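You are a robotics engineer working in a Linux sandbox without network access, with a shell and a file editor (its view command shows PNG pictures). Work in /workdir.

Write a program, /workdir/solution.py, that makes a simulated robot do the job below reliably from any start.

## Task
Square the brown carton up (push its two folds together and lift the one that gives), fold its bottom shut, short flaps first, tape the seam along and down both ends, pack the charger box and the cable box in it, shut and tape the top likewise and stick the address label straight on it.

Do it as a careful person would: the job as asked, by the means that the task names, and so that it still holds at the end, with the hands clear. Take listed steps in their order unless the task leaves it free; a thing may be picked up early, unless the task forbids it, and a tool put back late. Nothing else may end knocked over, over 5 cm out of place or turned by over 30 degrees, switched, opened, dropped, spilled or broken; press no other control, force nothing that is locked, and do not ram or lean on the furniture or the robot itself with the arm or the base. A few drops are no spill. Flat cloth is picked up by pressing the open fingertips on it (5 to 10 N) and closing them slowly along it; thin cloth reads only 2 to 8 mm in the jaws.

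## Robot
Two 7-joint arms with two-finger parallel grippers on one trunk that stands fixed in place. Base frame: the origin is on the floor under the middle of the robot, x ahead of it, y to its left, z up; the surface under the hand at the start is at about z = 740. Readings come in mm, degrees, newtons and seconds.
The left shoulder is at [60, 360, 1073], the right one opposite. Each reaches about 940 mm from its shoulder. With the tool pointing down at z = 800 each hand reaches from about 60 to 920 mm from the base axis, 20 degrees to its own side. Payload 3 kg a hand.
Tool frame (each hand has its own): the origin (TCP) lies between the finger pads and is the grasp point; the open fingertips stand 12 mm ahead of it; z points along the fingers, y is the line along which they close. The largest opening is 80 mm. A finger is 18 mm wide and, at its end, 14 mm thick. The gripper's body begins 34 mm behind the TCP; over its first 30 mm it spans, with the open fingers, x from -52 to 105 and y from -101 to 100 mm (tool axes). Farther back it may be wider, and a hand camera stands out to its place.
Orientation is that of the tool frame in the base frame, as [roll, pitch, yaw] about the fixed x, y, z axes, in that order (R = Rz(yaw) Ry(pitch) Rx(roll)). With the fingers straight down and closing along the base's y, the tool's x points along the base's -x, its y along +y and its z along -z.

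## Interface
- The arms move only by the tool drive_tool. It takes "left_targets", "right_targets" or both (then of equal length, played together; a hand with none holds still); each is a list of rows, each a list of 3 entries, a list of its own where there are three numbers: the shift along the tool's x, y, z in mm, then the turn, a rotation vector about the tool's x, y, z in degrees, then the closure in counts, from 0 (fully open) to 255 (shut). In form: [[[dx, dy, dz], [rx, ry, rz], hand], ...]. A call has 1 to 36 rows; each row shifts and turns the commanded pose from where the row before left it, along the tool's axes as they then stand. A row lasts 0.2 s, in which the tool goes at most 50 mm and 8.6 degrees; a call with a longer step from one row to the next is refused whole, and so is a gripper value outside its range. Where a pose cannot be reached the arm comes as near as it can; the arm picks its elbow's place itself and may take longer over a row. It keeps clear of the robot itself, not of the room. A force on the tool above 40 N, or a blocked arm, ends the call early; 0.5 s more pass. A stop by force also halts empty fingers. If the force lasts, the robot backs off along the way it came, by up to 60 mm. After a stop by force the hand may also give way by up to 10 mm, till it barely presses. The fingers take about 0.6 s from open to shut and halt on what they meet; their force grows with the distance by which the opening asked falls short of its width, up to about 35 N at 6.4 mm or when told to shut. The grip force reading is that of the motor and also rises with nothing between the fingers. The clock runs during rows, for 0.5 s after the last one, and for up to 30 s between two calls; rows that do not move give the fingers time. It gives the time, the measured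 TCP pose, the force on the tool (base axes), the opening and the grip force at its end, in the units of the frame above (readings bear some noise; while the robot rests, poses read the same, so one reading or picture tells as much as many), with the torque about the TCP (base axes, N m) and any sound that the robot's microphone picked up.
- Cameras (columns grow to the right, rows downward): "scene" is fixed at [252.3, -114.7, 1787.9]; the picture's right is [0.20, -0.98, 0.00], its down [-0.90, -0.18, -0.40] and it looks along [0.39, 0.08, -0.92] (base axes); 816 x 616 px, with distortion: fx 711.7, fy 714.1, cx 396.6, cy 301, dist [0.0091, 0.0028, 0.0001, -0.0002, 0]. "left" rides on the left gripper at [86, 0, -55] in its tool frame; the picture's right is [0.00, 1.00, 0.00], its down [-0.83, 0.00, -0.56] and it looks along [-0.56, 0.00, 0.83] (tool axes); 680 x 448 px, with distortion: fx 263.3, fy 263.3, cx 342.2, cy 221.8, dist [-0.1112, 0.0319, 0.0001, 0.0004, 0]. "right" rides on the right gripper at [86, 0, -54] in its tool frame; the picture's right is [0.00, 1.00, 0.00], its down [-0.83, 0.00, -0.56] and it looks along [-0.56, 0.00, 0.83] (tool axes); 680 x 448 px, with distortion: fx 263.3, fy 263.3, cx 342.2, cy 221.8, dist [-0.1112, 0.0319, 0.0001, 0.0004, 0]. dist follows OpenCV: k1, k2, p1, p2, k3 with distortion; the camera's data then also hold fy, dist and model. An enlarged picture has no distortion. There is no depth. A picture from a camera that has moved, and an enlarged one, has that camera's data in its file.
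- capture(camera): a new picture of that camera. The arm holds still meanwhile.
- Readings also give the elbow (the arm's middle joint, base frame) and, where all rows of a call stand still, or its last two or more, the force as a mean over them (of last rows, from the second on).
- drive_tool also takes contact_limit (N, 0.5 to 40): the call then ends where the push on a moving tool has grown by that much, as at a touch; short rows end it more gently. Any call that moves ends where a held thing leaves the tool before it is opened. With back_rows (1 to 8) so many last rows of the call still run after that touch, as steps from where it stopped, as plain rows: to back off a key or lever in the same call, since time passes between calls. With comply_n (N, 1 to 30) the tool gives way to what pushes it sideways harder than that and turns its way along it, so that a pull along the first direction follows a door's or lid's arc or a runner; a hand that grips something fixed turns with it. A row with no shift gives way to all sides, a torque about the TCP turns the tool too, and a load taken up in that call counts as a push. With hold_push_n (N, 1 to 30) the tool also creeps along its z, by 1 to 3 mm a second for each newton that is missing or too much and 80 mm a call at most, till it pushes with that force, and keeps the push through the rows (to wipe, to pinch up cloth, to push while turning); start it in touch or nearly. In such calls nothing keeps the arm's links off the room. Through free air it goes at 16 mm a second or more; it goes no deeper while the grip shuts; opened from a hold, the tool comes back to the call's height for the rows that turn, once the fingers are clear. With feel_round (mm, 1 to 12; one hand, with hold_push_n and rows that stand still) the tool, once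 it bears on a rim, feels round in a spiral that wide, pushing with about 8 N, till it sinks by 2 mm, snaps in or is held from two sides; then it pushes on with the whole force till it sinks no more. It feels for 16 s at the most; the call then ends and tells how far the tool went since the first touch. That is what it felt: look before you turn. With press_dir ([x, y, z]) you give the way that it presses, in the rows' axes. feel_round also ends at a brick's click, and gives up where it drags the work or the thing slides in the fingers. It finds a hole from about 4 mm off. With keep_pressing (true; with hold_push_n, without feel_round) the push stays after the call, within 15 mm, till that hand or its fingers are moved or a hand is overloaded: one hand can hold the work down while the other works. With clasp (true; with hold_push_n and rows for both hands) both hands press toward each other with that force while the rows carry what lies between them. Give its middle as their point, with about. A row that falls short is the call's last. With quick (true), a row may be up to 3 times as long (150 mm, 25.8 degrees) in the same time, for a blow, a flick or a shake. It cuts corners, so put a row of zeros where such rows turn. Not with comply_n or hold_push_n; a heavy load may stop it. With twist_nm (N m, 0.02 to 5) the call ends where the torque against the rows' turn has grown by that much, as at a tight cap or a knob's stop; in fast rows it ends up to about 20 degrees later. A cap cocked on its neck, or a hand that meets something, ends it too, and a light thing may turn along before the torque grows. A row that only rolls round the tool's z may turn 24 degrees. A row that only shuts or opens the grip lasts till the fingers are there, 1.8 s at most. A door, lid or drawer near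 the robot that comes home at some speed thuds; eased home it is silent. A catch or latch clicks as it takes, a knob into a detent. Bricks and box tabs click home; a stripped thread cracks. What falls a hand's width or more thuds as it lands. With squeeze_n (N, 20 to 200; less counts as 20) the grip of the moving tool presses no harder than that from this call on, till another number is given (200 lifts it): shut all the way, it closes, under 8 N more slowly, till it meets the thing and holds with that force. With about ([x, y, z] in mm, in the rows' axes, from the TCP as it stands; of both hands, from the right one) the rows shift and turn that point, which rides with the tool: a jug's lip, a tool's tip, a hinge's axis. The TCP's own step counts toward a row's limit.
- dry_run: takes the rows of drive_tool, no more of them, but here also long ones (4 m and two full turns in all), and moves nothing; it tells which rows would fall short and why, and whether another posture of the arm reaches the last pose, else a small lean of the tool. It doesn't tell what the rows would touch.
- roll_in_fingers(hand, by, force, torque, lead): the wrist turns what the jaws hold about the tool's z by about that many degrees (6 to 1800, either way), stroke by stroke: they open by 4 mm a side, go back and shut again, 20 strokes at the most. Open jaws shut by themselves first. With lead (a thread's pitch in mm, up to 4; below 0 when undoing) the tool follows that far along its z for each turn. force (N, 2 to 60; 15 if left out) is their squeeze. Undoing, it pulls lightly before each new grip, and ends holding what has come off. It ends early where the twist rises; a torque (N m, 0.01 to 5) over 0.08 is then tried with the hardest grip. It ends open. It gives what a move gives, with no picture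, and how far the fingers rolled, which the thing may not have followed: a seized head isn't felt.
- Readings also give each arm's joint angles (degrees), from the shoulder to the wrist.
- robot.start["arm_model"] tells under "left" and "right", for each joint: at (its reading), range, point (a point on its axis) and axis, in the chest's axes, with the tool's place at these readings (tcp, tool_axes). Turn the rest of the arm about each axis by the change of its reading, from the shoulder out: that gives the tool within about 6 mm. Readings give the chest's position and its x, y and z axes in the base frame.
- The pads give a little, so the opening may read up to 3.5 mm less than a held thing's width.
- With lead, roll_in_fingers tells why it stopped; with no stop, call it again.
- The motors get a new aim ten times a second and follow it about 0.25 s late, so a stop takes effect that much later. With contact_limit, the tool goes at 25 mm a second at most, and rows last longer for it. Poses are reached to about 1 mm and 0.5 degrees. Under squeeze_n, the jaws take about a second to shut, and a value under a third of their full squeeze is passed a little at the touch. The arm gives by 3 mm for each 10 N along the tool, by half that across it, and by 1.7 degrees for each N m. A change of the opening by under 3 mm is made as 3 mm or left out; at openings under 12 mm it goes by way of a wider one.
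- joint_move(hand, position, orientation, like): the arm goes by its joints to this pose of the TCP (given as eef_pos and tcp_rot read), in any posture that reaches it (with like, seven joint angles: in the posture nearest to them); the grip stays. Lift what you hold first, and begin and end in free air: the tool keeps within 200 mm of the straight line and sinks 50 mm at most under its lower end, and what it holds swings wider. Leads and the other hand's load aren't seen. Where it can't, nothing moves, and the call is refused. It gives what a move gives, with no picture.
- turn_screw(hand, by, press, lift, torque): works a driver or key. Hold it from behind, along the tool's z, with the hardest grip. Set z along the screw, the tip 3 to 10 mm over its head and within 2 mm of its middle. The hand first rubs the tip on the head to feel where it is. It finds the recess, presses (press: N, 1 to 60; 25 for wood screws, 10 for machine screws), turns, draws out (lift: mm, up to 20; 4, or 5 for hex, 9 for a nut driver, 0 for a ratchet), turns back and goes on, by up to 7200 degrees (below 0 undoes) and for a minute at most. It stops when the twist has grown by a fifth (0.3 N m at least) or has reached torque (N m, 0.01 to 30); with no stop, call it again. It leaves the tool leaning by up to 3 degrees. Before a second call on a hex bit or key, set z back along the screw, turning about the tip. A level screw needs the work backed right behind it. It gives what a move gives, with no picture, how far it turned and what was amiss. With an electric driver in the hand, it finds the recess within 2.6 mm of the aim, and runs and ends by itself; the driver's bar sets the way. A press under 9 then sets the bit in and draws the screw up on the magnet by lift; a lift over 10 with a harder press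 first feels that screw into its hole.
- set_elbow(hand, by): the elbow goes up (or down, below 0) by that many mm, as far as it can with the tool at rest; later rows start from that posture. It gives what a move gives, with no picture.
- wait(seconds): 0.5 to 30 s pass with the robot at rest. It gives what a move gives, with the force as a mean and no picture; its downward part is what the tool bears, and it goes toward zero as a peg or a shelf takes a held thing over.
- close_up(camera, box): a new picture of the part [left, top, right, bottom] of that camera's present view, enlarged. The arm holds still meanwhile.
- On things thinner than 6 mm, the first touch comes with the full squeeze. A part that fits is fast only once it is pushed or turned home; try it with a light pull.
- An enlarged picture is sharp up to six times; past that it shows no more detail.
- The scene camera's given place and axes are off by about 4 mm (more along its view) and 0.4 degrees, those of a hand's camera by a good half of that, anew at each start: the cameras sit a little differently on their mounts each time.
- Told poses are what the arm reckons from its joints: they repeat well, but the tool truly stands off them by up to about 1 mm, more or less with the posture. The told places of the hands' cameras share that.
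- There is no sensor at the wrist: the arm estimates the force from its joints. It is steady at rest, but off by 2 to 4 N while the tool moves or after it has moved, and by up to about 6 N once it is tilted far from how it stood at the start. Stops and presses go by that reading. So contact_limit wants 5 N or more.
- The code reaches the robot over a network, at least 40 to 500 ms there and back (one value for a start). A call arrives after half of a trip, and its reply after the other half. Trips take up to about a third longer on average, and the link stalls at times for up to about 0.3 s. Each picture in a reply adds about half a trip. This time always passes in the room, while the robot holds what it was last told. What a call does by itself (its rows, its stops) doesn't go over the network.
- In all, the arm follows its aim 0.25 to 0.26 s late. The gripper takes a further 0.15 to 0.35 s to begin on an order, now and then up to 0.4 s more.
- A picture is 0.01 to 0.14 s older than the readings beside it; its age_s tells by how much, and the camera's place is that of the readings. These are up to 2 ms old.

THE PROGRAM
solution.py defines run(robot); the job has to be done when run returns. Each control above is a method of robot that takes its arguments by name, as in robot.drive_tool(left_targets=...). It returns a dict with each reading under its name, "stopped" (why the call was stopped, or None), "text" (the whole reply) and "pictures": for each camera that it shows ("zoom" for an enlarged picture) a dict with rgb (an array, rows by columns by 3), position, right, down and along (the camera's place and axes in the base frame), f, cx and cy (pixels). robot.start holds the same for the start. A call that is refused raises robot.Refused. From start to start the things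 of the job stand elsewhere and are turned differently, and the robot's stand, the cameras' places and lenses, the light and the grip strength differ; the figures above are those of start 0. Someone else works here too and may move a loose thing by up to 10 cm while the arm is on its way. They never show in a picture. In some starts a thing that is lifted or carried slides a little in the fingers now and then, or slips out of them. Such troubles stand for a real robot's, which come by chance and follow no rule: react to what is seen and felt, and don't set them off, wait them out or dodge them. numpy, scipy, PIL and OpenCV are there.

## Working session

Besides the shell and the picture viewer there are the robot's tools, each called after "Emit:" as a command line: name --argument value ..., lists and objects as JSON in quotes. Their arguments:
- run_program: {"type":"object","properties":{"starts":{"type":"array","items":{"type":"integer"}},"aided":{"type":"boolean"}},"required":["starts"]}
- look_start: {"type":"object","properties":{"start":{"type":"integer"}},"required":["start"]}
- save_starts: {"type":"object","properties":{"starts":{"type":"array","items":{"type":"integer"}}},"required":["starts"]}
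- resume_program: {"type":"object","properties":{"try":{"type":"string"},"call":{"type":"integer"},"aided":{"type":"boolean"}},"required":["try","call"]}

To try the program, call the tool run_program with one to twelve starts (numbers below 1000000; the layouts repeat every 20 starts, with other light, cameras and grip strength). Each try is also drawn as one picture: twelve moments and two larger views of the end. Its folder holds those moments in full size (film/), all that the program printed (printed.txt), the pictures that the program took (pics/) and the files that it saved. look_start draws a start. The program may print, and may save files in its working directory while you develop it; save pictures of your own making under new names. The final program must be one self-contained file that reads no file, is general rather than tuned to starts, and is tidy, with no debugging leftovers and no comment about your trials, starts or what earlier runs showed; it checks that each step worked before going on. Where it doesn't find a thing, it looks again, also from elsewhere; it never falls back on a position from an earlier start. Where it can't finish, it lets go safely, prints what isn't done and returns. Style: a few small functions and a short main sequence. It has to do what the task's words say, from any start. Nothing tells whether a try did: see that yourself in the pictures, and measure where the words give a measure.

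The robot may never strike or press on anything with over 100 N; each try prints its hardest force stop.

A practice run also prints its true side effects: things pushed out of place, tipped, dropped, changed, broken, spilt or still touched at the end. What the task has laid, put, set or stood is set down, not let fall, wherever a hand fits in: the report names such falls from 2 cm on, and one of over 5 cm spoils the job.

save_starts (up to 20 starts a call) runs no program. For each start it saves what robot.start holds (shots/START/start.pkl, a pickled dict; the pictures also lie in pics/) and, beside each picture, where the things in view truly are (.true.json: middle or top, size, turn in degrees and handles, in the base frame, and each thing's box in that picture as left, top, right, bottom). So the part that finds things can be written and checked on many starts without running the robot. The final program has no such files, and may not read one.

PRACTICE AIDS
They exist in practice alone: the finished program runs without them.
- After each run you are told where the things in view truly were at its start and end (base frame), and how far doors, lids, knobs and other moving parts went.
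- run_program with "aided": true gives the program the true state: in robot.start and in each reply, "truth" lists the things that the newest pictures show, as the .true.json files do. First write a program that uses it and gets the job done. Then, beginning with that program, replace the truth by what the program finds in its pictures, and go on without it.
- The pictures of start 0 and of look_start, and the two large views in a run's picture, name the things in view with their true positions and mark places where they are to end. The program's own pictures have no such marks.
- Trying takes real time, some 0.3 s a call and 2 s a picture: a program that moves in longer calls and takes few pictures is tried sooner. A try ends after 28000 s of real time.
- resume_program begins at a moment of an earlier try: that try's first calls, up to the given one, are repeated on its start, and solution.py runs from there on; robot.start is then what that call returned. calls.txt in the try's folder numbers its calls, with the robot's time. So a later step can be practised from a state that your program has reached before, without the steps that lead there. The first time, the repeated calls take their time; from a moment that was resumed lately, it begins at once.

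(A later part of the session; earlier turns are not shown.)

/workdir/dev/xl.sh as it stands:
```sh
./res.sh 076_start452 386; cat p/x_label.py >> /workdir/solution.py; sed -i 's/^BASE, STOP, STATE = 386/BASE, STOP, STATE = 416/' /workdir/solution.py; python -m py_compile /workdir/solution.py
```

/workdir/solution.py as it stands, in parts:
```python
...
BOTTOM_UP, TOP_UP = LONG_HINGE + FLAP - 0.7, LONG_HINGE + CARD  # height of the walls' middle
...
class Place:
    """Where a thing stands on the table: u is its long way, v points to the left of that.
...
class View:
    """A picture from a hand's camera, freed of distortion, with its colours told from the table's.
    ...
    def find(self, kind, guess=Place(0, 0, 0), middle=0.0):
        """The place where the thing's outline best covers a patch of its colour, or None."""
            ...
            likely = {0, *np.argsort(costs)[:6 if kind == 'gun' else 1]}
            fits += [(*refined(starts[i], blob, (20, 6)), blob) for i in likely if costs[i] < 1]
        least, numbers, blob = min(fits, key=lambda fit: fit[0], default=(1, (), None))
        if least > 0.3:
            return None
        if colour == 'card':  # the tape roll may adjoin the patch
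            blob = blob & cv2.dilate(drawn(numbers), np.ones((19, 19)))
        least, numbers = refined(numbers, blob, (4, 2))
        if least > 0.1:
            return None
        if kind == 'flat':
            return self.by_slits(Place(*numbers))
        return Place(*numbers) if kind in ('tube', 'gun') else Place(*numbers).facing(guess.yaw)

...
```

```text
truly, at the start (base frame, mm): brown carton middle [517.0, -236.0, 742.0], turned -34.0 degrees; charger box middle [738.0, -102.0, 758.0], turned -131.0 degrees; brown carton inside top [493.0, -274.0, 813.0], turned -34.0 degrees; cable box middle [573.0, 122.0, 753.0], turned -129.0 degrees; address label middle [810.0, 75.0, 815.0], turned -72.0 degrees; brown carton back bottom flap middle [586.0, -386.0, 751.0], turned to 0.0 degrees (shut 90.0, open 0.0); brown carton back wall middle [634.0, -314.0, 751.0], turned to 178.0 degrees (shut 90.0, open 0.0); brown carton right bottom flap middle [614.0, -399.0, 744.0], turned to -0.0 degrees (shut 90.0, open 0.0); brown carton front bottom flap middle [470.0, -308.0, 742.0], turned to 0.0 degrees (shut 90.0, open 0.0); brown carton left bottom flap middle [447.0, -289.0, 748.0], turned to 0.0 degrees (shut 90.0, open 0.0); brown carton left wall middle [492.0, -220.0, 748.0], turned to 2.0 degrees (shut 90.0, open 0.0); brown carton back top flap middle [682.0, -242.0, 751.0], turned to 0.0 degrees (shut 90.0, open 0.0); brown carton front top flap middle [565.0, -164.0, 742.0], turned to 0.0 degrees (shut 90.0, open 0.0); brown carton left top flap middle [538.0, -151.0, 748.0], turned to 0.0 degrees (shut 90.0, open 0.0); red tape gun middle [579.0, -603.0, 769.0], turned 37.0 degrees; leaflet middle [912.0, -320.0, 873.0], turned -92.0 degrees
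truly, at the end (base frame, mm): brown carton middle [427.0, -34.0, 861.0], turned -116.0 degrees; charger box middle [554.0, 245.0, 758.0], turned -90.0 degrees; brown carton inside top [491.0, -65.0, 906.0], turned -116.0 degrees; cable box middle [426.0, 246.0, 753.0], turned -90.0 degrees; address label middle [810.0, 75.0, 815.0], turned -72.0 degrees; brown carton right bottom flap middle [438.0, -170.0, 944.0], turned to -0.6 degrees (shut 90.0, open 0.0); brown carton right wall middle [438.0, -170.0, 861.0], turned to 77.3 degrees (shut 90.0, open 0.0); brown carton back bottom flap middle [562.0, -134.0, 937.0], turned to -44.9 degrees (shut 90.0, open 0.0); brown carton left bottom flap middle [528.0, 13.0, 944.0], turned to 0.0 degrees (shut 90.0, open 0.0); brown carton back wall middle [539.0, -123.0, 861.0], turned to 102.7 degrees (shut 90.0, open 0.0); brown carton front bottom flap middle [404.0, -23.0, 938.0], turned to -44.2 degrees (shut 90.0, open 0.0); brown carton right top flap middle [438.0, -170.0, 779.0], turned to -0.0 degrees (shut 90.0, open 0.0); brown carton left wall middle [528.0, 13.0, 861.0], turned to 77.3 degrees (shut 90.0, open 0.0); red tape gun middle [579.0, -603.0, 769.0], turned 37.0 degrees; brown carton back top flap middle [539.0, -123.0, 775.0], turned to 0.5 degrees (shut 90.0, open 0.0)
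truly, parts that move: brown carton back bottom flap turns from 90 (shut) to 0 (open) degrees: 0 at the start, -58.1 to 0 on the way, -44.9 at the end; brown carton back wall turns from 90 (shut) to 0 (open) degrees: 178 at the start, 45.1 to 178 on the way, 102.7 at the end; brown carton right bottom flap turns from 90 (shut) to 0 (open) degrees: -0 at the start, -0.6 to -0 on the way, -0.6 at the end; brown carton front bottom flap turns from 90 (shut) to 0 (open) degrees: 0 at the start, -66.5 to 0.1 on the way, -44.2 at the end; brown carton left bottom flap turns from 90 (shut) to 0 (open) degrees: 0 at the start, 0 to 0 on the way, 0 at the end; brown carton left wall turns from 90 (shut) to 0 (open) degrees: 2 at the start, 2 to 134.9 on the way, 77.3 at the end; brown carton back top flap turns from 90 (shut) to 0 (open) degrees: 0 at the start, 0 to 1.4 on the way, 0.5 at the end; brown carton front top flap turns from 90 (shut) to 0 (open) degrees: 0 at the start, 0 to 0.8 on the way, 0.8 at the end
spread_flaps: the left hand cannot reach
spread_flaps: nothing of the kind "open" is to be seen
spread_flaps: nothing of the kind "open" is to be seen
spread_flaps: nothing of the kind "open" is to be seen
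spread_flaps: nothing of the kind "open" is to be seen
spread_flaps: nothing of the kind "open" is to be seen
spread_flaps: nothing of the kind "open" is to be seen
spread_flaps: nothing of the kind "open" is to be seen
spread_flaps: nothing of the kind "open" is to be seen
Not done: opening the long bottom flaps, folding the short bottom flaps, turning it for the tape, shutting and taping the bottom, turning the carton over, opening the long top flaps, turning it for packing, opening the short top flaps, packing the charger box, packing the cable box, folding the short top flaps, turning it for the tape again, shutting and taping the top, sticking the label on.

start 465: the program ran to its end; ended at 1027 s after 426 calls; force stops 0; side effects: none; picture: runs/082_start465/film.png
truly, at the start (base frame, mm): brown carton middle [612.0, -93.0, 742.0], turned -103.0 degrees; charger box middle [717.0, 146.0, 758.0], turned 157.0 degrees; brown carton inside top [568.0, -83.0, 813.0], turned -103.0 degrees; cable box middle [605.0, 235.0, 753.0], turned -81.0 degrees; address label middle [857.0, 233.0, 815.0], turned -69.0 degrees; brown carton back bottom flap middle [496.0, -210.0, 751.0], turned to 0.0 degrees (shut 90.0, open 0.0); brown carton back wall middle [580.0, -229.0, 751.0], turned to 178.0 degrees (shut 90.0, open 0.0); brown carton right bottom flap middle [493.0, -240.0, 744.0], turned to -0.0 degrees (shut 90.0, open 0.0); brown carton front bottom flap middle [528.0, -73.0, 742.0], turned to 0.0 degrees (shut 90.0, open 0.0); brown carton right wall middle [573.0, -259.0, 744.0], turned to 2.0 degrees (shut 90.0, open 0.0); brown carton left bottom flap middle [538.0, -45.0, 748.0], turned to 0.0 degrees (shut 90.0, open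 0.0); brown carton left wall middle [618.0, -64.0, 748.0], turned to 2.0 degrees (shut 90.0, open 0.0); brown carton back top flap middle [664.0, -249.0, 751.0], turned to 0.0 degrees (shut 90.0, open 0.0); brown carton right top flap middle [654.0, -277.0, 744.0], turned to -0.0 degrees (shut 90.0, open 0.0); brown carton front top flap middle [696.0, -112.0, 742.0], turned to 0.0 degrees (shut 90.0, open 0.0); brown carton left top flap middle [699.0, -82.0, 748.0], turned to 0.0 degrees (shut 90.0, open 0.0)
truly, at the end (base frame, mm): brown carton middle [490.0, -56.0, 792.0], turned -3.0 degrees; address label middle [500.0, -106.0, 845.0], turned -92.0 degrees; brown carton back top flap middle [489.0, -164.0, 843.0], turned to 90.2 degrees (shut 90.0, open 0.0); brown carton back wall middle [487.0, -200.0, 792.0], turned to 92.1 degrees (shut 90.0, open 0.0); brown carton left top flap middle [423.0, -123.0, 839.0], turned to 89.9 degrees (shut 90.0, open 0.0); brown carton right top flap middle [555.0, -133.0, 839.0], turned to 89.9 degrees (shut 90.0, open 0.0); brown carton front top flap middle [489.0, -92.0, 843.0], turned to 90.3 degrees (shut 90.0, open 0.0); brown carton left wall middle [387.0, -122.0, 792.0], turned to 87.9 degrees (shut 90.0, open 0.0); brown carton right wall middle [591.0, -133.0, 792.0], turned to 87.9 degrees (shut 90.0, open 0.0)
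truly, parts that move: brown carton back bottom flap turns from 90 (shut) to 0 (open) degrees: 0 at the start, -56.6 to 90.5 on the way, 90 at the end; brown carton back wall turns from 90 (shut) to 0 (open) degrees: 178 at the start, 45.1 to 178 on the way, 92.1 at the end; brown carton right bottom flap turns from 90 (shut) to 0 (open) degrees: -0 at the start, -0 to 153.8 on the way, 89.7 at the end; brown carton front bottom flap turns from 90 (shut) to 0 (open) degrees: 0 at the start, -59 to 90.3 on the way, 90 at the end; brown carton right wall turns from 90 (shut) to 0 (open) degrees: 2 at the start, 2 to 134.9 on the way, 87.9 at the end; brown carton left bottom flap turns from 90 (shut) to 0 (open) degrees: 0 at the start, 0 to 154.8 on the way, 89.7 at the end; brown carton left wall turns from 90 (shut) to 0 (open) degrees: 2 at the start, 2 to 134.9 on the way, 87.9 at the end; brown carton back top flap turns from 90 (shut) to 0 (open) degrees: 0 at the start, -53.1 to 90.5 on the way, 90.2 at the end
The carton is packed, taped and labelled.

start 466: the program ran to its end; ended at 1084 s after 436 calls; force stops 0; side effects: none; picture: runs/082_start466/film.png
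truly, at the start (base frame, mm): brown carton middle [509.0, -193.0, 742.0], turned 154.0 degrees; charger box middle [702.0, -45.0, 758.0], turned 81.0 degrees; brown carton inside top [528.0, -153.0, 813.0], turned 154.0 degrees; cable box middle [649.0, 147.0, 753.0], turned -76.0 degrees; address label middle [798.0, 146.0, 815.0], turned -70.0 degrees; brown carton left top flap middle [500.0, -280.0, 748.0], turned to 0.0 degrees (shut 90.0, open 0.0); brown carton left wall middle [536.0, -206.0, 748.0], turned to 2.0 degrees (shut 90.0, open 0.0); brown carton front top flap middle [471.0, -271.0, 742.0], turned to 0.0 degrees (shut 90.0, open 0.0); brown carton left bottom flap middle [571.0, -132.0, 748.0], turned to 0.0 degrees (shut 90.0, open 0.0); brown carton front bottom flap middle [546.0, -115.0, 742.0], turned to 0.0 degrees (shut 90.0, open 0.0); brown carton back top flap middle [345.0, -211.0, 751.0], turned to 0.0 degrees (shut 90.0, open 0.0); brown carton back wall middle [382.0, -133.0, 751.0], turned to 178.0 degrees (shut 90.0, open 0.0); brown carton right top flap middle [320.0, -194.0, 744.0], turned to -0.0 degrees (shut 90.0, open 0.0); brown carton back bottom flap middle [420.0, -55.0, 751.0], turned to 0.0 degrees (shut 90.0, open 0.0); brown carton right bottom flap middle [391.0, -45.0, 744.0], turned to -0.0 degrees (shut 90.0, open 0.0); label feeder middle [823.0, 154.0, 777.0], turned -70.0 degrees
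truly, at the end (base frame, mm): brown carton middle [495.0, -57.0, 792.0], turned -4.0 degrees; address label middle [499.0, -106.0, 845.0], turned -94.0 degrees; brown carton back top flap middle [490.0, -165.0, 843.0], turned to 90.3 degrees (shut 90.0, open 0.0); brown carton back wall middle [487.0, -200.0, 792.0], turned to 91.3 degrees (shut 90.0, open 0.0); brown carton left top flap middle [425.0, -123.0, 838.0], turned to 91.7 degrees (shut 90.0, open 0.0); brown carton right top flap middle [557.0, -134.0, 839.0], turned to 90.9 degrees (shut 90.0, open 0.0); brown carton front top flap middle [492.0, -92.0, 843.0], turned to 90.4 degrees (shut 90.0, open 0.0); brown carton left wall middle [389.0, -121.0, 792.0], turned to 88.7 degrees (shut 90.0, open 0.0); brown carton back bottom flap middle [490.0, -165.0, 742.0], turned to 90.0 degrees (shut 90.0, open 0.0); brown carton right wall middle [592.0, -136.0, 792.0], turned to 88.7 degrees (shut 90.0, open 0.0)
truly, parts that move: brown carton left top flap turns from 90 (shut) to 0 (open) degrees: 0 at the start, -24.9 to 156 on the way, 91.7 at the end; brown carton left wall turns from 90 (shut) to 0 (open) degrees: 2 at the start, 2 to 135 on the way, 88.7 at the end; brown carton front top flap turns from 90 (shut) to 0 (open) degrees: 0 at the start, -61 to 90.7 on the way, 90.4 at the end; brown carton left bottom flap turns from 90 (shut) to 0 (open) degrees: 0 at the start, 0 to 155.4 on the way, 89.7 at the end; brown carton front bottom flap turns from 90 (shut) to 0 (open) degrees: 0 at the start, -59.5 to 90.6 on the way, 90 at the end; brown carton back top flap turns from 90 (shut) to 0 (open) degrees: 0 at the start, -53.8 to 90.9 on the way, 90.3 at the end; brown carton back wall turns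 from 90 (shut) to 0 (open) degrees: 178 at the start, 45 to 178 on the way, 91.3 at the end; brown carton right top flap turns from 90 (shut) to 0 (open) degrees: -0 at the start, -25 to 151 on the way, 90.9 at the end
park_box: stopped in row 8 (left hand): the held thing left the tool; the commanded pose is now the measured one
The carton is packed, taped and labelled.

start 467: the program ran to its end; ended at 1112 s after 489 calls; force stops 0; side effects: none; picture: runs/082_start467/film.png
truly, at the start (base frame, mm): brown carton middle [620.0, -263.0, 742.0], turned -101.0 degrees; charger box middle [544.0, -63.0, 758.0], turned 44.0 degrees; brown carton inside top [576.0, -255.0, 813.0], turned -101.0 degrees; cable box middle [656.0, 88.0, 753.0], turned 119.0 degrees; address label middle [804.0, 49.0, 815.0], turned -93.0 degrees; brown carton back bottom flap middle [508.0, -383.0, 751.0], turned to 0.0 degrees (shut 90.0, open 0.0); brown carton right bottom flap middle [506.0, -414.0, 744.0], turned to -0.0 degrees (shut 90.0, open 0.0); brown carton front bottom flap middle [535.0, -246.0, 742.0], turned to 0.0 degrees (shut 90.0, open 0.0); brown carton left bottom flap middle [545.0, -218.0, 748.0], turned to 0.0 degrees (shut 90.0, open 0.0); brown carton back wall middle [592.0, -400.0, 751.0], turned to 178.0 degrees (shut 90.0, open 0.0); brown carton right wall middle [587.0, -430.0, 744.0], turned to 2.0 degrees (shut 90.0, open 0.0); brown carton left wall middle [626.0, -234.0, 748.0], turned to 2.0 degrees (shut 90.0, open 0.0); label feeder middle [830.0, 47.0, 777.0], turned -93.0 degrees; brown carton back top flap middle [677.0, -417.0, 751.0], turned to 0.0 degrees (shut 90.0, open 0.0); brown carton right top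 flap middle [667.0, -446.0, 744.0], turned to -0.0 degrees (shut 90.0, open 0.0); brown carton front top flap middle [705.0, -280.0, 742.0], turned to 0.0 degrees (shut 90.0, open 0.0)
truly, at the end (base frame, mm): brown carton middle [491.0, -57.0, 792.0], turned -3.0 degrees; address label middle [502.0, -109.0, 845.0], turned -93.0 degrees; brown carton back top flap middle [487.0, -165.0, 843.0], turned to 90.2 degrees (shut 90.0, open 0.0); brown carton back wall middle [485.0, -201.0, 792.0], turned to 91.3 degrees (shut 90.0, open 0.0); brown carton left top flap middle [422.0, -124.0, 839.0], turned to 90.6 degrees (shut 90.0, open 0.0); brown carton right top flap middle [554.0, -133.0, 839.0], turned to 90.0 degrees (shut 90.0, open 0.0); brown carton front top flap middle [489.0, -93.0, 843.0], turned to 90.3 degrees (shut 90.0, open 0.0); brown carton left wall middle [386.0, -123.0, 792.0], turned to 88.7 degrees (shut 90.0, open 0.0); brown carton right wall middle [590.0, -135.0, 792.0], turned to 88.7 degrees (shut 90.0, open 0.0)
truly, parts that move: brown carton back bottom flap turns from 90 (shut) to 0 (open) degrees: 0 at the start, -59.8 to 90.7 on the way, 90 at the end; brown carton right bottom flap turns from 90 (shut) to 0 (open) degrees: -0 at the start, -0 to 157.7 on the way, 89.7 at the end; brown carton front bottom flap turns from 90 (shut) to 0 (open) degrees: 0 at the start, -58.4 to 90.5 on the way, 90 at the end; brown carton left bottom flap turns from 90 (shut) to 0 (open) degrees: 0 at the start, 0 to 151.8 on the way, 89.7 at the end; brown carton back wall turns from 90 (shut) to 0 (open) degrees: 178 at the start, 45 to 178 on the way, 91.3 at the end; brown carton right wall turns from 90 (shut) to 0 (open) degrees: 2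 at the start, 2 to 135 on the way, 88.7 at the end; brown carton left wall turns from 90 (shut) to 0 (open) degrees: 2 at the start, 2 to 135 on the way, 88.7 at the end; brown carton back top flap turns from 90 (shut) to 0 (open) degrees: 0 at the start, -56.8 to 90.5 on the way, 90.2 at the end
park_box: stopped in row 5 (left hand): the held thing left the tool; the commanded pose is now the measured one
park_box: stopped in row 5 (left hand): the held thing left the tool; the commanded pose is now the measured one
shut_and_tape: the "gun" thing is no longer where it was
The carton is packed, taped and labelled.

start 468: the program ran to its end; ended at 958 s after 424 calls; force stops 0; side effects: none; picture: runs/082_start468/film.png
truly, at the start (base frame, mm): brown carton middle [704.0, -132.0, 742.0], turned -79.0 degrees; charger box middle [671.0, 39.0, 758.0], turned -14.0 degrees; brown carton inside top [660.0, -141.0, 813.0], turned -79.0 degrees; cable box middle [580.0, 174.0, 753.0], turned 94.0 degrees; address label middle [802.0, 161.0, 815.0], turned -90.0 degrees; brown carton left bottom flap middle [617.0, -119.0, 748.0], turned to 0.0 degrees (shut 90.0, open 0.0); brown carton front bottom flap middle [619.0, -149.0, 742.0], turned to 0.0 degrees (shut 90.0, open 0.0); label feeder middle [828.0, 161.0, 777.0], turned -90.0 degrees; brown carton back bottom flap middle [647.0, -286.0, 751.0], turned to 0.0 degrees (shut 90.0, open 0.0); brown carton right bottom flap middle [656.0, -315.0, 744.0], turned to -0.0 degrees (shut 90.0, open 0.0); brown carton left wall middle [698.0, -102.0, 748.0], turned to 2.0 degrees (shut 90.0, open 0.0); brown carton back wall middle [731.0, -269.0, 751.0], turned to 178.0 degrees (shut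 90.0, open 0.0); brown carton right wall middle [737.0, -299.0, 744.0], turned to 2.0 degrees (shut 90.0, open 0.0); brown carton left top flap middle [778.0, -86.0, 748.0], turned to 0.0 degrees (shut 90.0, open 0.0); brown carton front top flap middle [788.0, -115.0, 742.0], turned to 0.0 degrees (shut 90.0, open 0.0); brown carton back top flap middle [816.0, -252.0, 751.0], turned to 0.0 degrees (shut 90.0, open 0.0)
truly, at the end (base frame, mm): brown carton middle [496.0, -56.0, 792.0], turned -6.0 degrees; address label middle [504.0, -108.0, 845.0], turned -96.0 degrees; brown carton back top flap middle [488.0, -164.0, 843.0], turned to 90.2 degrees (shut 90.0, open 0.0); brown carton back wall middle [484.0, -199.0, 792.0], turned to 91.6 degrees (shut 90.0, open 0.0); brown carton left top flap middle [424.0, -120.0, 839.0], turned to 90.0 degrees (shut 90.0, open 0.0); brown carton right top flap middle [556.0, -135.0, 839.0], turned to 90.0 degrees (shut 90.0, open 0.0); brown carton front top flap middle [492.0, -92.0, 843.0], turned to 90.3 degrees (shut 90.0, open 0.0); brown carton left wall middle [389.0, -117.0, 792.0], turned to 88.4 degrees (shut 90.0, open 0.0); red tape gun middle [646.0, -501.0, 769.0], turned 31.0 degrees; brown carton right wall middle [591.0, -138.0, 792.0], turned to 88.4 degrees (shut 90.0, open 0.0); brown carton back bottom flap middle [488.0, -164.0, 742.0], turned to 90.0 degrees (shut 90.0, open 0.0)
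truly, parts that move: brown carton left bottom flap turns from 90 (shut) to 0 (open) degrees: 0 at the start, 0 to 152 on the way, 89.7 at the end; brown carton front bottom flap turns from 90 (shut) to 0 (open) degrees: 0 at the start, -62.4 to 90.4 on the way, 90 at the end; brown carton back bottom flap turns from 90 (shut) to 0 (open) degrees: 0 at the start, -56.6 to 90.6 on the way, 90 at the end; brown carton right bottom flap turns from 90 (shut) to 0 (open) degrees: -0 at the start, -0 to 155.9 on the way, 89.7 at the end; brown carton left wall turns from 90 (shut) to 0 (open) degrees: 2 at the start, 2 to 135 on the way, 88.4 at the end; brown carton back wall turns from 90 (shut) to 0 (open) degrees: 178 at the start, 45 to 178 on the way, 91.6 at the end; brown carton right wall turns from 90 (shut) to 0 (open) degrees: 2 at the start, 2 to 135 on the way, 88.4 at the end; brown carton left top flap turns from 90 (shut) to 0 (open) degrees: 0 at the start, -24.8 to 155.6 on the way, 90 at the end
The carton is packed, taped and labelled.

start 469: the program ran to its end; ended at 1038 s after 423 calls; force stops 0; side effects: none; picture: runs/082_start469/film.png
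truly, at the start (base frame, mm): brown carton middle [564.0, -154.0, 742.0], turned -123.0 degrees; charger box middle [603.0, 125.0, 758.0], turned 133.0 degrees; brown carton inside top [527.0, -130.0, 813.0], turned -123.0 degrees; cable box middle [490.0, 240.0, 753.0], turned -102.0 degrees; address label middle [748.0, 83.0, 815.0], turned -93.0 degrees; brown carton front top flap middle [637.0, -200.0, 742.0], turned to 0.0 degrees (shut 90.0, open 0.0); brown carton left top flap middle [650.0, -173.0, 748.0], turned to 0.0 degrees (shut 90.0, open 0.0); brown carton back top flap middle [562.0, -318.0, 751.0], turned to 0.0 degrees (shut 90.0, open 0.0); brown carton left wall middle [581.0, -128.0, 748.0], turned to 2.0 degrees (shut 90.0, open 0.0); brown carton right top flap middle [542.0, -341.0, 744.0], turned to -0.0 degrees (shut 90.0, open 0.0); label feeder middle [774.0, 82.0, 777.0], turned -93.0 degrees; brown carton back wall middle [489.0, -271.0, 751.0], turned to 178.0 degrees (shut 90.0, open 0.0); brown carton right wall middle [473.0, -297.0, 744.0], turned to 2.0 degrees (shut 90.0, open 0.0); red tape gun middle [651.0, -476.0, 769.0], turned 14.0 degrees; brown carton left bottom flap middle [511.0, -84.0, 748.0], turned to 0.0 degrees (shut 90.0, open 0.0); brown carton front bottom flap middle [492.0, -107.0, 742.0], turned to 0.0 degrees (shut 90.0, open 0.0)
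truly, at the end (base frame, mm): brown carton middle [497.0, -57.0, 792.0], turned -5.0 degrees; address label middle [503.0, -108.0, 845.0], turned -95.0 degrees; brown carton back top flap middle [490.0, -165.0, 843.0], turned to 90.3 degrees (shut 90.0, open 0.0); brown carton back wall middle [487.0, -201.0, 792.0], turned to 90.7 degrees (shut 90.0, open 0.0); brown carton left top flap middle [426.0, -123.0, 839.0], turned to 90.7 degrees (shut 90.0, open 0.0); brown carton right top flap middle [558.0, -135.0, 839.0], turned to 90.5 degrees (shut 90.0, open 0.0); brown carton front top flap middle [494.0, -93.0, 843.0], turned to 90.4 degrees (shut 90.0, open 0.0); brown carton left wall middle [391.0, -120.0, 792.0], turned to 89.3 degrees (shut 90.0, open 0.0); brown carton right wall middle [594.0, -138.0, 792.0], turned to 89.3 degrees (shut 90.0, open 0.0); brown carton back bottom flap middle [490.0, -165.0, 742.0], turned to 90.0 degrees (shut 90.0, open 0.0); red tape gun middle [666.0, -471.0, 769.0], turned 15.0 degrees
truly, parts that move: brown carton front top flap turns from 90 (shut) to 0 (open) degrees: 0 at the start, -59.4 to 90.6 on the way, 90.4 at the end; brown carton left top flap turns from 90 (shut) to 0 (open) degrees: 0 at the start, -24.6 to 154.6 on the way, 90.7 at the end; brown carton back top flap turns from 90 (shut) to 0 (open) degrees: 0 at the start, -54.1 to 90.8 on the way, 90.3 at the end; brown carton left wall turns from 90 (shut) to 0 (open) degrees: 2 at the start, 2 to 135 on the way, 89.3 at the end; brown carton right top flap turns from 90 (shut) to 0 (open) degrees: -0 at the start, -24.7 to 152.2 on the way, 90.5 at the end; brown carton back wall turns from 90 (shut) to 0 (open) degrees: 178 at the start, 45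 to 178 on the way, 90.7 at the end; brown carton right wall turns from 90 (shut) to 0 (open) degrees: 2 at the start, 2 to 135 on the way, 89.3 at the end; brown carton left bottom flap turns from 90 (shut) to 0 (open) degrees: 0 at the start, 0 to 153.8 on the way, 89.7 at the end
The carton is packed, taped and labelled.

start 470: the program ran to its end; ended at 1290 s after 588 calls; force stops 0; side effects: none; picture: runs/082_start470/film.png
truly, at the start (base frame, mm): brown carton middle [645.0, -64.0, 742.0], turned -139.0 degrees; charger box middle [675.0, 171.0, 758.0], turned -16.0 degrees; brown carton inside top [616.0, -30.0, 813.0], turned -139.0 degrees; cable box middle [578.0, 282.0, 753.0], turned -177.0 degrees; address label middle [801.0, 230.0, 815.0], turned -70.0 degrees; brown carton back wall middle [540.0, -156.0, 751.0], turned to 178.0 degrees (shut 90.0, open 0.0); brown carton back top flap middle [596.0, -221.0, 751.0], turned to 0.0 degrees (shut 90.0, open 0.0); brown carton right wall middle [517.0, -176.0, 744.0], turned to 2.0 degrees (shut 90.0, open 0.0); brown carton right top flap middle [571.0, -238.0, 744.0], turned to -0.0 degrees (shut 90.0, open 0.0); brown carton back bottom flap middle [483.0, -91.0, 751.0], turned to 0.0 degrees (shut 90.0, open 0.0); brown carton right bottom flap middle [463.0, -114.0, 744.0], turned to -0.0 degrees (shut 90.0, open 0.0); label feeder middle [826.0, 239.0, 777.0], turned -70.0 degrees; brown carton front top flap middle [702.0, -129.0, 742.0], turned to 0.0 degrees (shut 90.0, open 0.0); brown carton left wall middle [668.0, -44.0, 748.0], turned to 2.0 degrees (shut 90.0, open 0.0); brown carton left top flap middle [722.0, -106.0, 748.0], turned to 0.0 degrees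 (shut 90.0, open 0.0); brown carton front bottom flap middle [588.0, 1.0, 742.0], turned to 0.0 degrees (shut 90.0, open 0.0)
truly, at the end (base frame, mm): brown carton middle [497.0, -57.0, 792.0], turned -5.0 degrees; address label middle [501.0, -108.0, 845.0], turned -96.0 degrees; brown carton back top flap middle [488.0, -165.0, 843.0], turned to 90.3 degrees (shut 90.0, open 0.0); brown carton back wall middle [485.0, -200.0, 792.0], turned to 90.9 degrees (shut 90.0, open 0.0); brown carton left top flap middle [425.0, -122.0, 838.0], turned to 91.3 degrees (shut 90.0, open 0.0); red tape gun middle [569.0, -433.0, 769.0], turned 34.0 degrees; brown carton right top flap middle [557.0, -135.0, 839.0], turned to 90.8 degrees (shut 90.0, open 0.0); brown carton front top flap middle [493.0, -93.0, 843.0], turned to 90.4 degrees (shut 90.0, open 0.0); brown carton left wall middle [389.0, -119.0, 792.0], turned to 89.1 degrees (shut 90.0, open 0.0); brown carton right wall middle [592.0, -138.0, 792.0], turned to 89.1 degrees (shut 90.0, open 0.0); brown carton back bottom flap middle [488.0, -165.0, 742.0], turned to 90.0 degrees (shut 90.0, open 0.0)
truly, parts that move: brown carton back wall turns from 90 (shut) to 0 (open) degrees: 178 at the start, 45 to 178 on the way, 90.9 at the end; brown carton back top flap turns from 90 (shut) to 0 (open) degrees: 0 at the start, -52.4 to 90.8 on the way, 90.3 at the end; brown carton right wall turns from 90 (shut) to 0 (open) degrees: 2 at the start, 2 to 135 on the way, 89.1 at the end; brown carton right top flap turns from 90 (shut) to 0 (open) degrees: -0 at the start, -25 to 149.2 on the way, 90.8 at the end; brown carton back bottom flap turns from 90 (shut) to 0 (open) degrees: 0 at the start, -57.3 to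 90.8 on the way, 90 at the end; brown carton right bottom flap turns from 90 (shut) to 0 (open) degrees: -0 at the start, -0 to 160.3 on the way, 89.7 at the end; brown carton front top flap turns from 90 (shut) to 0 (open) degrees: 0 at the start, -59.7 to 90.6 on the way, 90.4 at the end; brown carton left wall turns from 90 (shut) to 0 (open) degrees: 2 at the start, 2 to 135 on the way, 89.1 at the end
shut_and_tape: stopped in row 9 (right hand): the held thing left the tool; the commanded pose is now the measured one
shut_and_tape: stopped in row 7 (right hand): the held thing left the tool; the commanded pose is now the measured one
shut_and_tape: the tape gun has slipped in the jaws
The carton is packed, taped and labelled.

start 471: the program ran to its end; ended at 1309 s after 530 calls; force stops 1, the hardest at 42 N; side effects: none; picture: runs/082_start471/film.png
truly, at the start (base frame, mm): brown carton middle [664.0, -197.0, 742.0], turned -103.0 degrees; charger box middle [524.0, 29.0, 758.0], turned -130.0 degrees; brown carton inside top [621.0, -187.0, 813.0], turned -103.0 degrees; cable box middle [668.0, -18.0, 753.0], turned 81.0 degrees; address label middle [700.0, 161.0, 815.0], turned -116.0 degrees; brown carton back wall middle [632.0, -333.0, 751.0], turned to 178.0 degrees (shut 90.0, open 0.0); brown carton back bottom flap middle [548.0, -313.0, 751.0], turned to 0.0 degrees (shut 90.0, open 0.0); brown carton right bottom flap middle [545.0, -344.0, 744.0], turned to -0.0 degrees (shut 90.0, open 0.0); label feeder middle [723.0, 149.0, 777.0], turned -116.0 degrees; brown carton back top flap middle [716.0, -353.0, 751.0], turned to 0.0 degrees (shut 90.0, open 0.0); brown carton front bottom flap middle [580.0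, -177.0, 742.0], turned to 0.0 degrees (shut 90.0, open 0.0); red tape gun middle [684.0, -622.0, 769.0], turned -9.0 degrees; brown carton left bottom flap middle [591.0, -149.0, 748.0], turned to 0.0 degrees (shut 90.0, open 0.0); brown carton left wall middle [671.0, -168.0, 748.0], turned to 2.0 degrees (shut 90.0, open 0.0); brown carton front top flap middle [748.0, -217.0, 742.0], turned to 0.0 degrees (shut 90.0, open 0.0); brown carton left top flap middle [752.0, -187.0, 748.0], turned to 0.0 degrees (shut 90.0, open 0.0)
truly, at the end (base frame, mm): brown carton middle [494.0, -58.0, 792.0], turned -4.0 degrees; address label middle [501.0, -110.0, 845.0], turned -94.0 degrees; brown carton back top flap middle [491.0, -166.0, 843.0], turned to 90.2 degrees (shut 90.0, open 0.0); brown carton back wall middle [488.0, -202.0, 792.0], turned to 92.5 degrees (shut 90.0, open 0.0); brown carton left top flap middle [425.0, -124.0, 839.0], turned to 90.0 degrees (shut 90.0, open 0.0); brown carton right top flap middle [557.0, -137.0, 839.0], turned to 90.0 degrees (shut 90.0, open 0.0); brown carton front top flap middle [491.0, -94.0, 843.0], turned to 90.3 degrees (shut 90.0, open 0.0); brown carton left wall middle [389.0, -123.0, 792.0], turned to 87.5 degrees (shut 90.0, open 0.0); brown carton right wall middle [592.0, -138.0, 792.0], turned to 87.5 degrees (shut 90.0, open 0.0)
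truly, parts that move: brown carton back wall turns from 90 (shut) to 0 (open) degrees: 178 at the start, 45 to 178 on the way, 92.5 at the end; brown carton back bottom flap turns from 90 (shut) to 0 (open) degrees: 0 at the start, -58.5 to 90.5 on the way, 90 at the end; brown carton right bottom flap turns from 90 (shut) to 0 (open) degrees: -0 at the start, -0 to 154 on the way, 89.7 at the end; brown carton back top flap turns from 90 (shut) to 0 (open) degrees: 0 at the start, -56.2 to 90.5 on the way, 90.2 at the end; brown carton front bottom flap turns from 90 (shut) to 0 (open) degrees: 0 at the start, -59.3 to 90.4 on the way, 90 at the end; brown carton left bottom flap turns from 90 (shut) to 0 (open) degrees: 0 at the start, 0 to 154.6 on the way, 89.7 at the end; brown carton left wall turns from 90 (shut) to 0 (open) degrees: 2 at the start, 2 to 135 on the way, 87.5 at the end; brown carton front top flap turns from 90 (shut) to 0 (open) degrees: 0 at the start, -56.6 to 90.4 on the way, 90.3 at the end
pack_box: the fingers do not get round the charger box
shut_and_tape: the tape does not stick
The carton is packed, taped and labelled.

start 472: the program ran to its end; ended at 1114 s after 482 calls; force stops 0; side effects: none; picture: runs/082_start472/film.png
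truly, at the start (base frame, mm): brown carton middle [549.0, -236.0, 742.0], turned 140.0 degrees; charger box middle [635.0, -15.0, 758.0], turned -5.0 degrees; brown carton inside top [577.0, -202.0, 813.0], turned 140.0 degrees; cable box middle [591.0, 129.0, 753.0], turned 128.0 degrees; address label middle [798.0, 36.0, 815.0], turned -90.0 degrees; brown carton left top flap middle [519.0, -319.0, 748.0], turned to 0.0 degrees (shut 90.0, open 0.0); brown carton left wall middle [572.0, -255.0, 748.0], turned to 2.0 degrees (shut 90.0, open 0.0); brown carton front top flap middle [493.0, -302.0, 742.0], turned to 0.0 degrees (shut 90.0, open 0.0); brown carton left bottom flap middle [625.0, -192.0, 748.0], turned to 0.0 degrees (shut 90.0, open 0.0); brown carton front bottom flap middle [604.0, -170.0, 742.0], turned to 0.0 degrees (shut 90.0, open 0.0); brown carton back top flap middle [386.0, -212.0, 751.0], turned to 0.0 degrees (shut 90.0, open 0.0); brown carton back wall middle [441.0, -146.0, 751.0], turned to 178.0 degrees (shut 90.0, open 0.0); brown carton right top flap middle [365.0, -190.0, 744.0], turned to -0.0 degrees (shut 90.0, open 0.0); brown carton back bottom flap middle [497.0, -80.0, 751.0], turned to 0.0 degrees (shut 90.0, open 0.0); label feeder middle [824.0, 36.0, 777.0], turned -90.0 degrees; red tape gun middle [528.0, -566.0, 769.0], turned 17.0 degrees
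truly, at the end (base frame, mm): brown carton middle [491.0, -57.0, 792.0], turned -2.0 degrees; address label middle [505.0, -108.0, 845.0], turned -92.0 degrees; brown carton back top flap middle [490.0, -165.0, 843.0], turned to 90.3 degrees (shut 90.0, open 0.0); brown carton back wall middle [489.0, -201.0, 792.0], turned to 91.2 degrees (shut 90.0, open 0.0); brown carton left top flap middle [424.0, -126.0, 838.0], turned to 91.1 degrees (shut 90.0, open 0.0); brown carton right top flap middle [556.0, -132.0, 839.0], turned to 90.4 degrees (shut 90.0, open 0.0); brown carton front top flap middle [490.0, -93.0, 843.0], turned to 90.4 degrees (shut 90.0, open 0.0); red tape gun middle [537.0, -565.0, 769.0], turned 18.0 degrees; brown carton left wall middle [388.0, -125.0, 792.0], turned to 88.8 degrees (shut 90.0, open 0.0); brown carton back bottom flap middle [490.0, -165.0, 742.0], turned to 90.0 degrees (shut 90.0, open 0.0); brown carton right wall middle [592.0, -133.0, 792.0], turned to 88.8 degrees (shut 90.0, open 0.0)
truly, parts that move: brown carton left top flap turns from 90 (shut) to 0 (open) degrees: 0 at the start, -25.7 to 158.5 on the way, 91.1 at the end; brown carton left wall turns from 90 (shut) to 0 (open) degrees: 2 at the start, 2 to 135 on the way, 88.8 at the end; brown carton front top flap turns from 90 (shut) to 0 (open) degrees: 0 at the start, -59.5 to 90.5 on the way, 90.4 at the end; brown carton left bottom flap turns from 90 (shut) to 0 (open) degrees: 0 at the start, 0 to 156.7 on the way, 89.7 at the end; brown carton front bottom flap turns from 90 (shut) to 0 (open) degrees: 0 at the start, -66.1 to 90.6 on the way, 90 at the end; brown carton back top flap turns from 90 (shut) to 0 (open) degrees: 0 at the start, -51.8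 to 90.7 on the way, 90.3 at the end; brown carton back wall turns from 90 (shut) to 0 (open) degrees: 178 at the start, 45 to 178 on the way, 91.2 at the end; brown carton right top flap turns from 90 (shut) to 0 (open) degrees: -0 at the start, -25.1 to 150.8 on the way, 90.4 at the end
pack_box: the "charger" thing is no longer where it was
The carton is packed, taped and labelled.
```

```bash
cd /workdir/runs/082_start464; ls pics | tr '\n' ' ' | cut -c1-2500; echo; sed -n 85,135p calls.txt | tr '\n' ';'; ls film
```

```text
000_left.json 000_left.png 000_right.json 000_right.png 000_scene.json 000_scene.png 002_left.json 002_left.png 003_right.json 003_right.png 007_left.json 007_left.png 009_left.json 009_left.png 012_left.json 012_left.png 017_left.json 017_left.png 029_left.json 029_left.png 033_left.json 033_left.png 035_left.json 035_left.png 039_right.json 039_right.png 044_right.json 044_right.png 057_left.json 057_left.png 061_right.json 061_right.png 070_right.json 070_right.png 075_left.json 075_left.png 078_left.json 078_left.png 083_right.json 083_right.png 086_right.json 086_right.png 088_right.json 088_right.png 092_left.json 092_left.png 093_right.json 093_right.png 106_right.json 106_right.png 108_right.json 108_right.png 112_left.json 112_left.png 113_right.json 113_right.png 124_left.json 124_left.png 126_left.json 126_left.png 130_left.json 130_left.png 131_right.json 131_right.png 144_left.json 144_left.png 148_left.json 148_left.png 149_right.json 149_right.png 153_left.json 153_left.png 156_left.json 156_left.png 158_left.json 158_left.png 160_left.json 160_left.png 163_left.json 163_left.png 165_left.json 165_left.png 167_left.json 167_left.png 170_left.json 170_left.png 181_left.json 181_left.png 183_left.json 183_left.png 185_left.json 185_left.png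 188_left.json 188_left.png 190_left.json 190_left.png 192_left.json 192_left.png 195_left.json 195_left.png 197_left.json 197_left.png 204_left.json 204_left.png 207_left.json 207_left.png 209_left.json 209_left.png 211_left.json 211_left.png 214_left.json 214_left.png 216_left.json 216_left.png 218_left.json 218_left.png 220_left.json 220_left.png 228_left.json 228_left.png 230_left.json 230_left.png 232_left.json 232_left.png 235_left.json 235_left.png 237_left.json 237_left.png 239_left.json 239_left.png 241_left.json 241_left.png 244_left.json 244_left.png 252_left.json 252_left.png 254_left.json 254_left.png 257_left.json 257_left.png 259_left.json 259_left.png 261_left.json 261_left.png 263_left.json 263_left.png 265_left.json 265_left.png 268_left.json 268_left.png 275_left.json 275_left.png 277_left.json 277_left.png 279_left.json 279_left.png 282_left.json 282_left.png 284_left.json 284_left.png 286_left.json 286_left.png 288_left.json 288_left.png 290_left.json 290_left.png 298_left.json 298_left.png 300_left.json 300_left.png 302_left.json 302_left.png 304_left.json 304_left.png 307_left.json 307_left.png 309_left.json 309_left.png 311_left.json 311_left.png 313_left.json 313_left.png 322_left.js

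85 174.8 s drive_tool;86 174.9 s capture;87 182.8 s drive_tool;88 189.9 s drive_tool;89 190.0 s capture;90 190.4 s capture;91 192.3 s drive_tool;92 195.3 s drive_tool;93 197.4 s drive_tool;94 198.8 s drive_tool;95 200.2 s drive_tool;96 202.0 s drive_tool;97 207.3 s drive_tool;98 210.5 s drive_tool;99 210.6 s capture;100 214.3 s drive_tool;101 214.4 s capture;102 221.9 s drive_tool;103 227.6 s drive_tool;104 227.7 s capture;105 227.8 s capture;106 230.6 s drive_tool;107 232.1 s wait;108 234.9 s drive_tool;109 235.9 s drive_tool;110 240.9 s drive_tool;111 242.5 s joint_move;112 244.5 s drive_tool;113 246.1 s drive_tool;114 248.5 s drive_tool;115 251.6 s drive_tool;116 251.7 s capture;117 261.4 s drive_tool;118 267.0 s drive_tool;119 267.1 s capture;120 267.3 s capture;121 270.4 s drive_tool;122 275.1 s drive_tool;123 277.8 s drive_tool;124 277.9 s capture;125 282.6 s drive_tool;126 282.7 s capture;127 290.3 s drive_tool;128 290.4 s capture;129 297.1 s drive_tool;130 297.2 s capture;131 304.3 s drive_tool;132 304.4 s capture;133 311.9 s drive_tool;134 312.0 s capture;135 319.1 s drive_tool;00_0s.png
01_28s.png
02_54s.png
03_96s.png
04_125s.png
05_169s.png
06_222s.png
07_283s.png
08_363s.png
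09_509s.png
10_639s.png
11_769s.png
```

View /workdir/runs/082_start464/film.png

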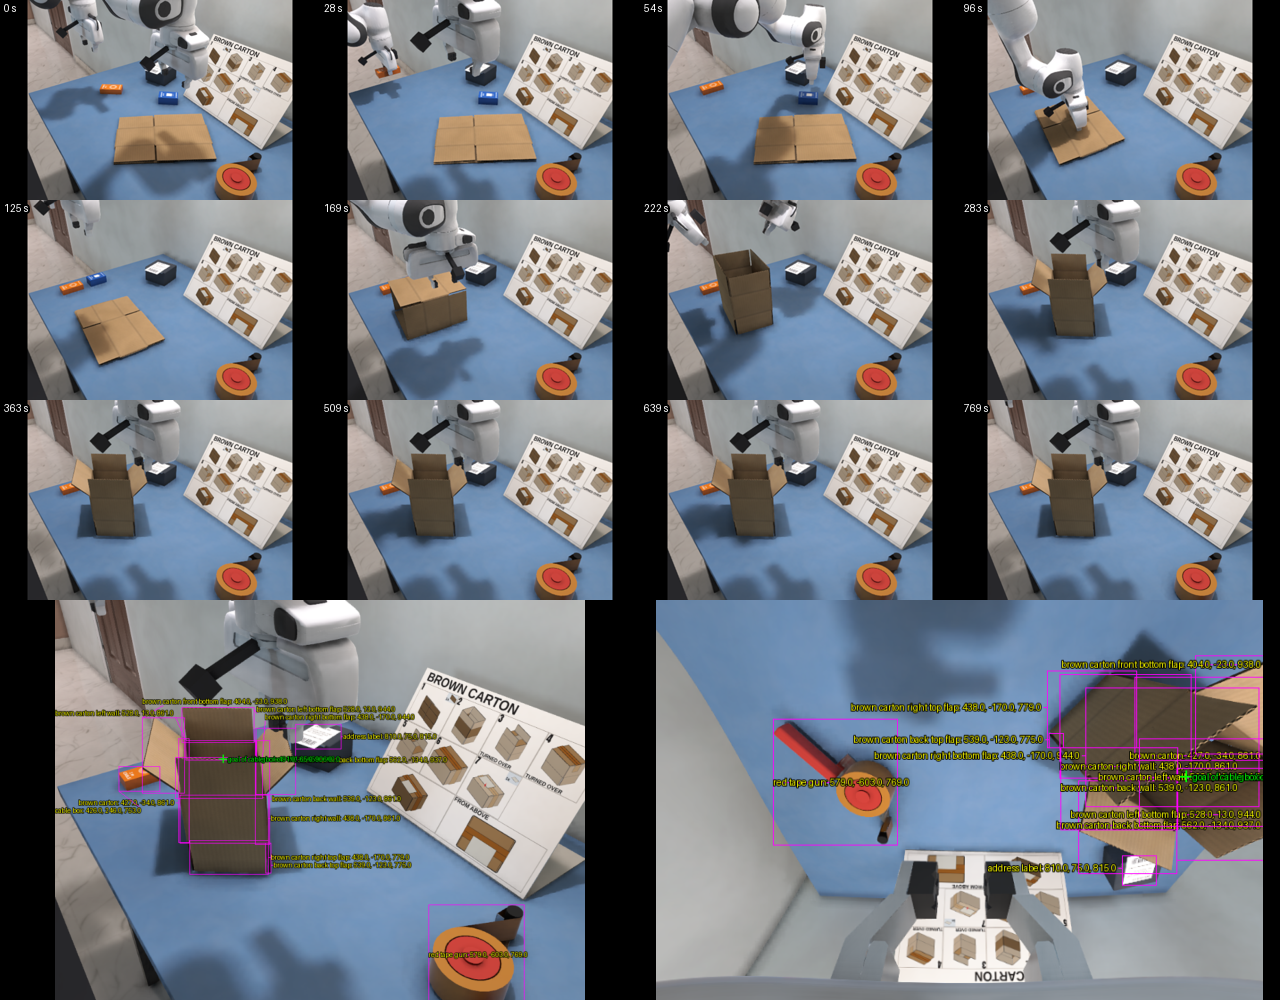

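```bash
cd /workdir/dev; cat > t50.py <<'EOF'
import sys, json, numpy as np
from PIL import Image
src=open('/workdir/solution.py').read().replace("        if least > 0.1:\n","        print('   least', round(least,3), np.round(numbers))\n        if least > 0.1:\n")
exec(src)
def load(n):
    p=f'/workdir/runs/082_start464/pics/{n}_left'; d=json.load(open(p+'.json'))
    pic={k:(np.array(v) if isinstance(v,list) else v) for k,v in d.items()}; pic['rgb']=np.array(Image.open(p+'.png').convert('RGB')); return pic
print(json.load(open('/workdir/runs/082_start464/pics/124_left.json')).keys())
for n,sh in (('124',(0,0)),('126',(0,0)),('144',(0,0)),('153',(-47,0)),('156',(-47,0)),('181',(0,0))):
    v=View(load(n)); p=v.find('open',Place(483,-78,64,*sh),BOTTOM_UP); print(n, p and np.round([p.x,p.y,p.yaw,*p.shape]))
EOF
timeout 100 python t50.py
```

```text
dict_keys(['position', 'right', 'down', 'along', 'f', 'cx', 'cy', 'fy', 'dist', 'model', 'age_s'])
   least 0.016 [472. -35.  82.   7.   3.]
124 [472. -35.  82.   7.   3.]
   least 0.016 [472. -35.  82.   7.   3.]
126 [472. -35.  82.   7.   3.]
   least 0.074 [483. -75.  61. -37.   5.]
144 [483. -75.  61. -37.   5.]
153 None
156 None
181 None
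```

```bash
cd /workdir/dev; cat t46.py | head -40; python t46.py 082_start46{1,2,3,5,6,7}; cp /workdir/pics/m.png /workdir/pics/v1.png; python t46.py 082_start46{8,9} 082_start47{0,1,2}; cp /workdir/pics/m.png /workdir/pics/v2.png
```

```text
"""per run: bottom tape (2 views), packed, top tape (2 views), label -- from the clean program's own pictures"""
import sys,glob,json,cv2,numpy as np
rows=[]
for r in sys.argv[1:]:
    r=glob.glob(f'/workdir/runs/{r}')[0]
    P=[(int(f.split('/')[-1].split('_')[0]),f,json.load(open(f))) for f in glob.glob(r+'/pics/*_left.json')]; P.sort(key=lambda p:p[0])
    def tape(z): return [p for p in P if abs(p[2]['position'][2]-z)<6 and abs(p[2]['along'][2]+0.83)<0.01 and abs(p[2]['along'][1])<0.03 and abs(p[2]['position'][1]+30)<70][-2:]
    b,t=tape(1084),tape(1017)
    inside=[p for p in P if b and t and b[1][0]<p[0]<t[0][0] and 1040<p[2]['position'][2]<1110 and abs(p[2]['position'][1]+40)<160 and p[2]['position'][0]<470]
    def blue(p):
        im=cv2.imread(p[1][:-4]+'png')[90:200,300:390].astype(float)+4; return (np.log(im[...,0]/im[...,2])>0.5).mean()
    inside=inside and [max(inside[-4:-1] or inside,key=lambda p:blue(p)*(abs(p[2]['position'][2]-inside[-1][2]['position'][2])<3)),inside[-1]]
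    ims=[]
    for p,box in [(q,(235,70,450,285)) for q in b]+[(q,(260,60,425,225)) for q in inside]+[(q,(235,70,450,285)) for q in t]+[(P[-1],(222,20,462,260))]:
        im=cv2.imread(p[1][:-4]+'png')[box[1]:box[3],box[0]:box[2]]; im=cv2.resize(im,(215,215),interpolation=cv2.INTER_CUBIC); cv2.putText(im,f'{r[-3:]}:{p[0]}',(3,16),0,.55,(0,0,255),2); ims.append(im)
    ims+=[np.zeros((215,215,3),np.uint8)]*(7-len(ims)); rows.append(np.hstack(ims))
cv2.imwrite('/workdir/pics/m.png',np.vstack(rows))
```

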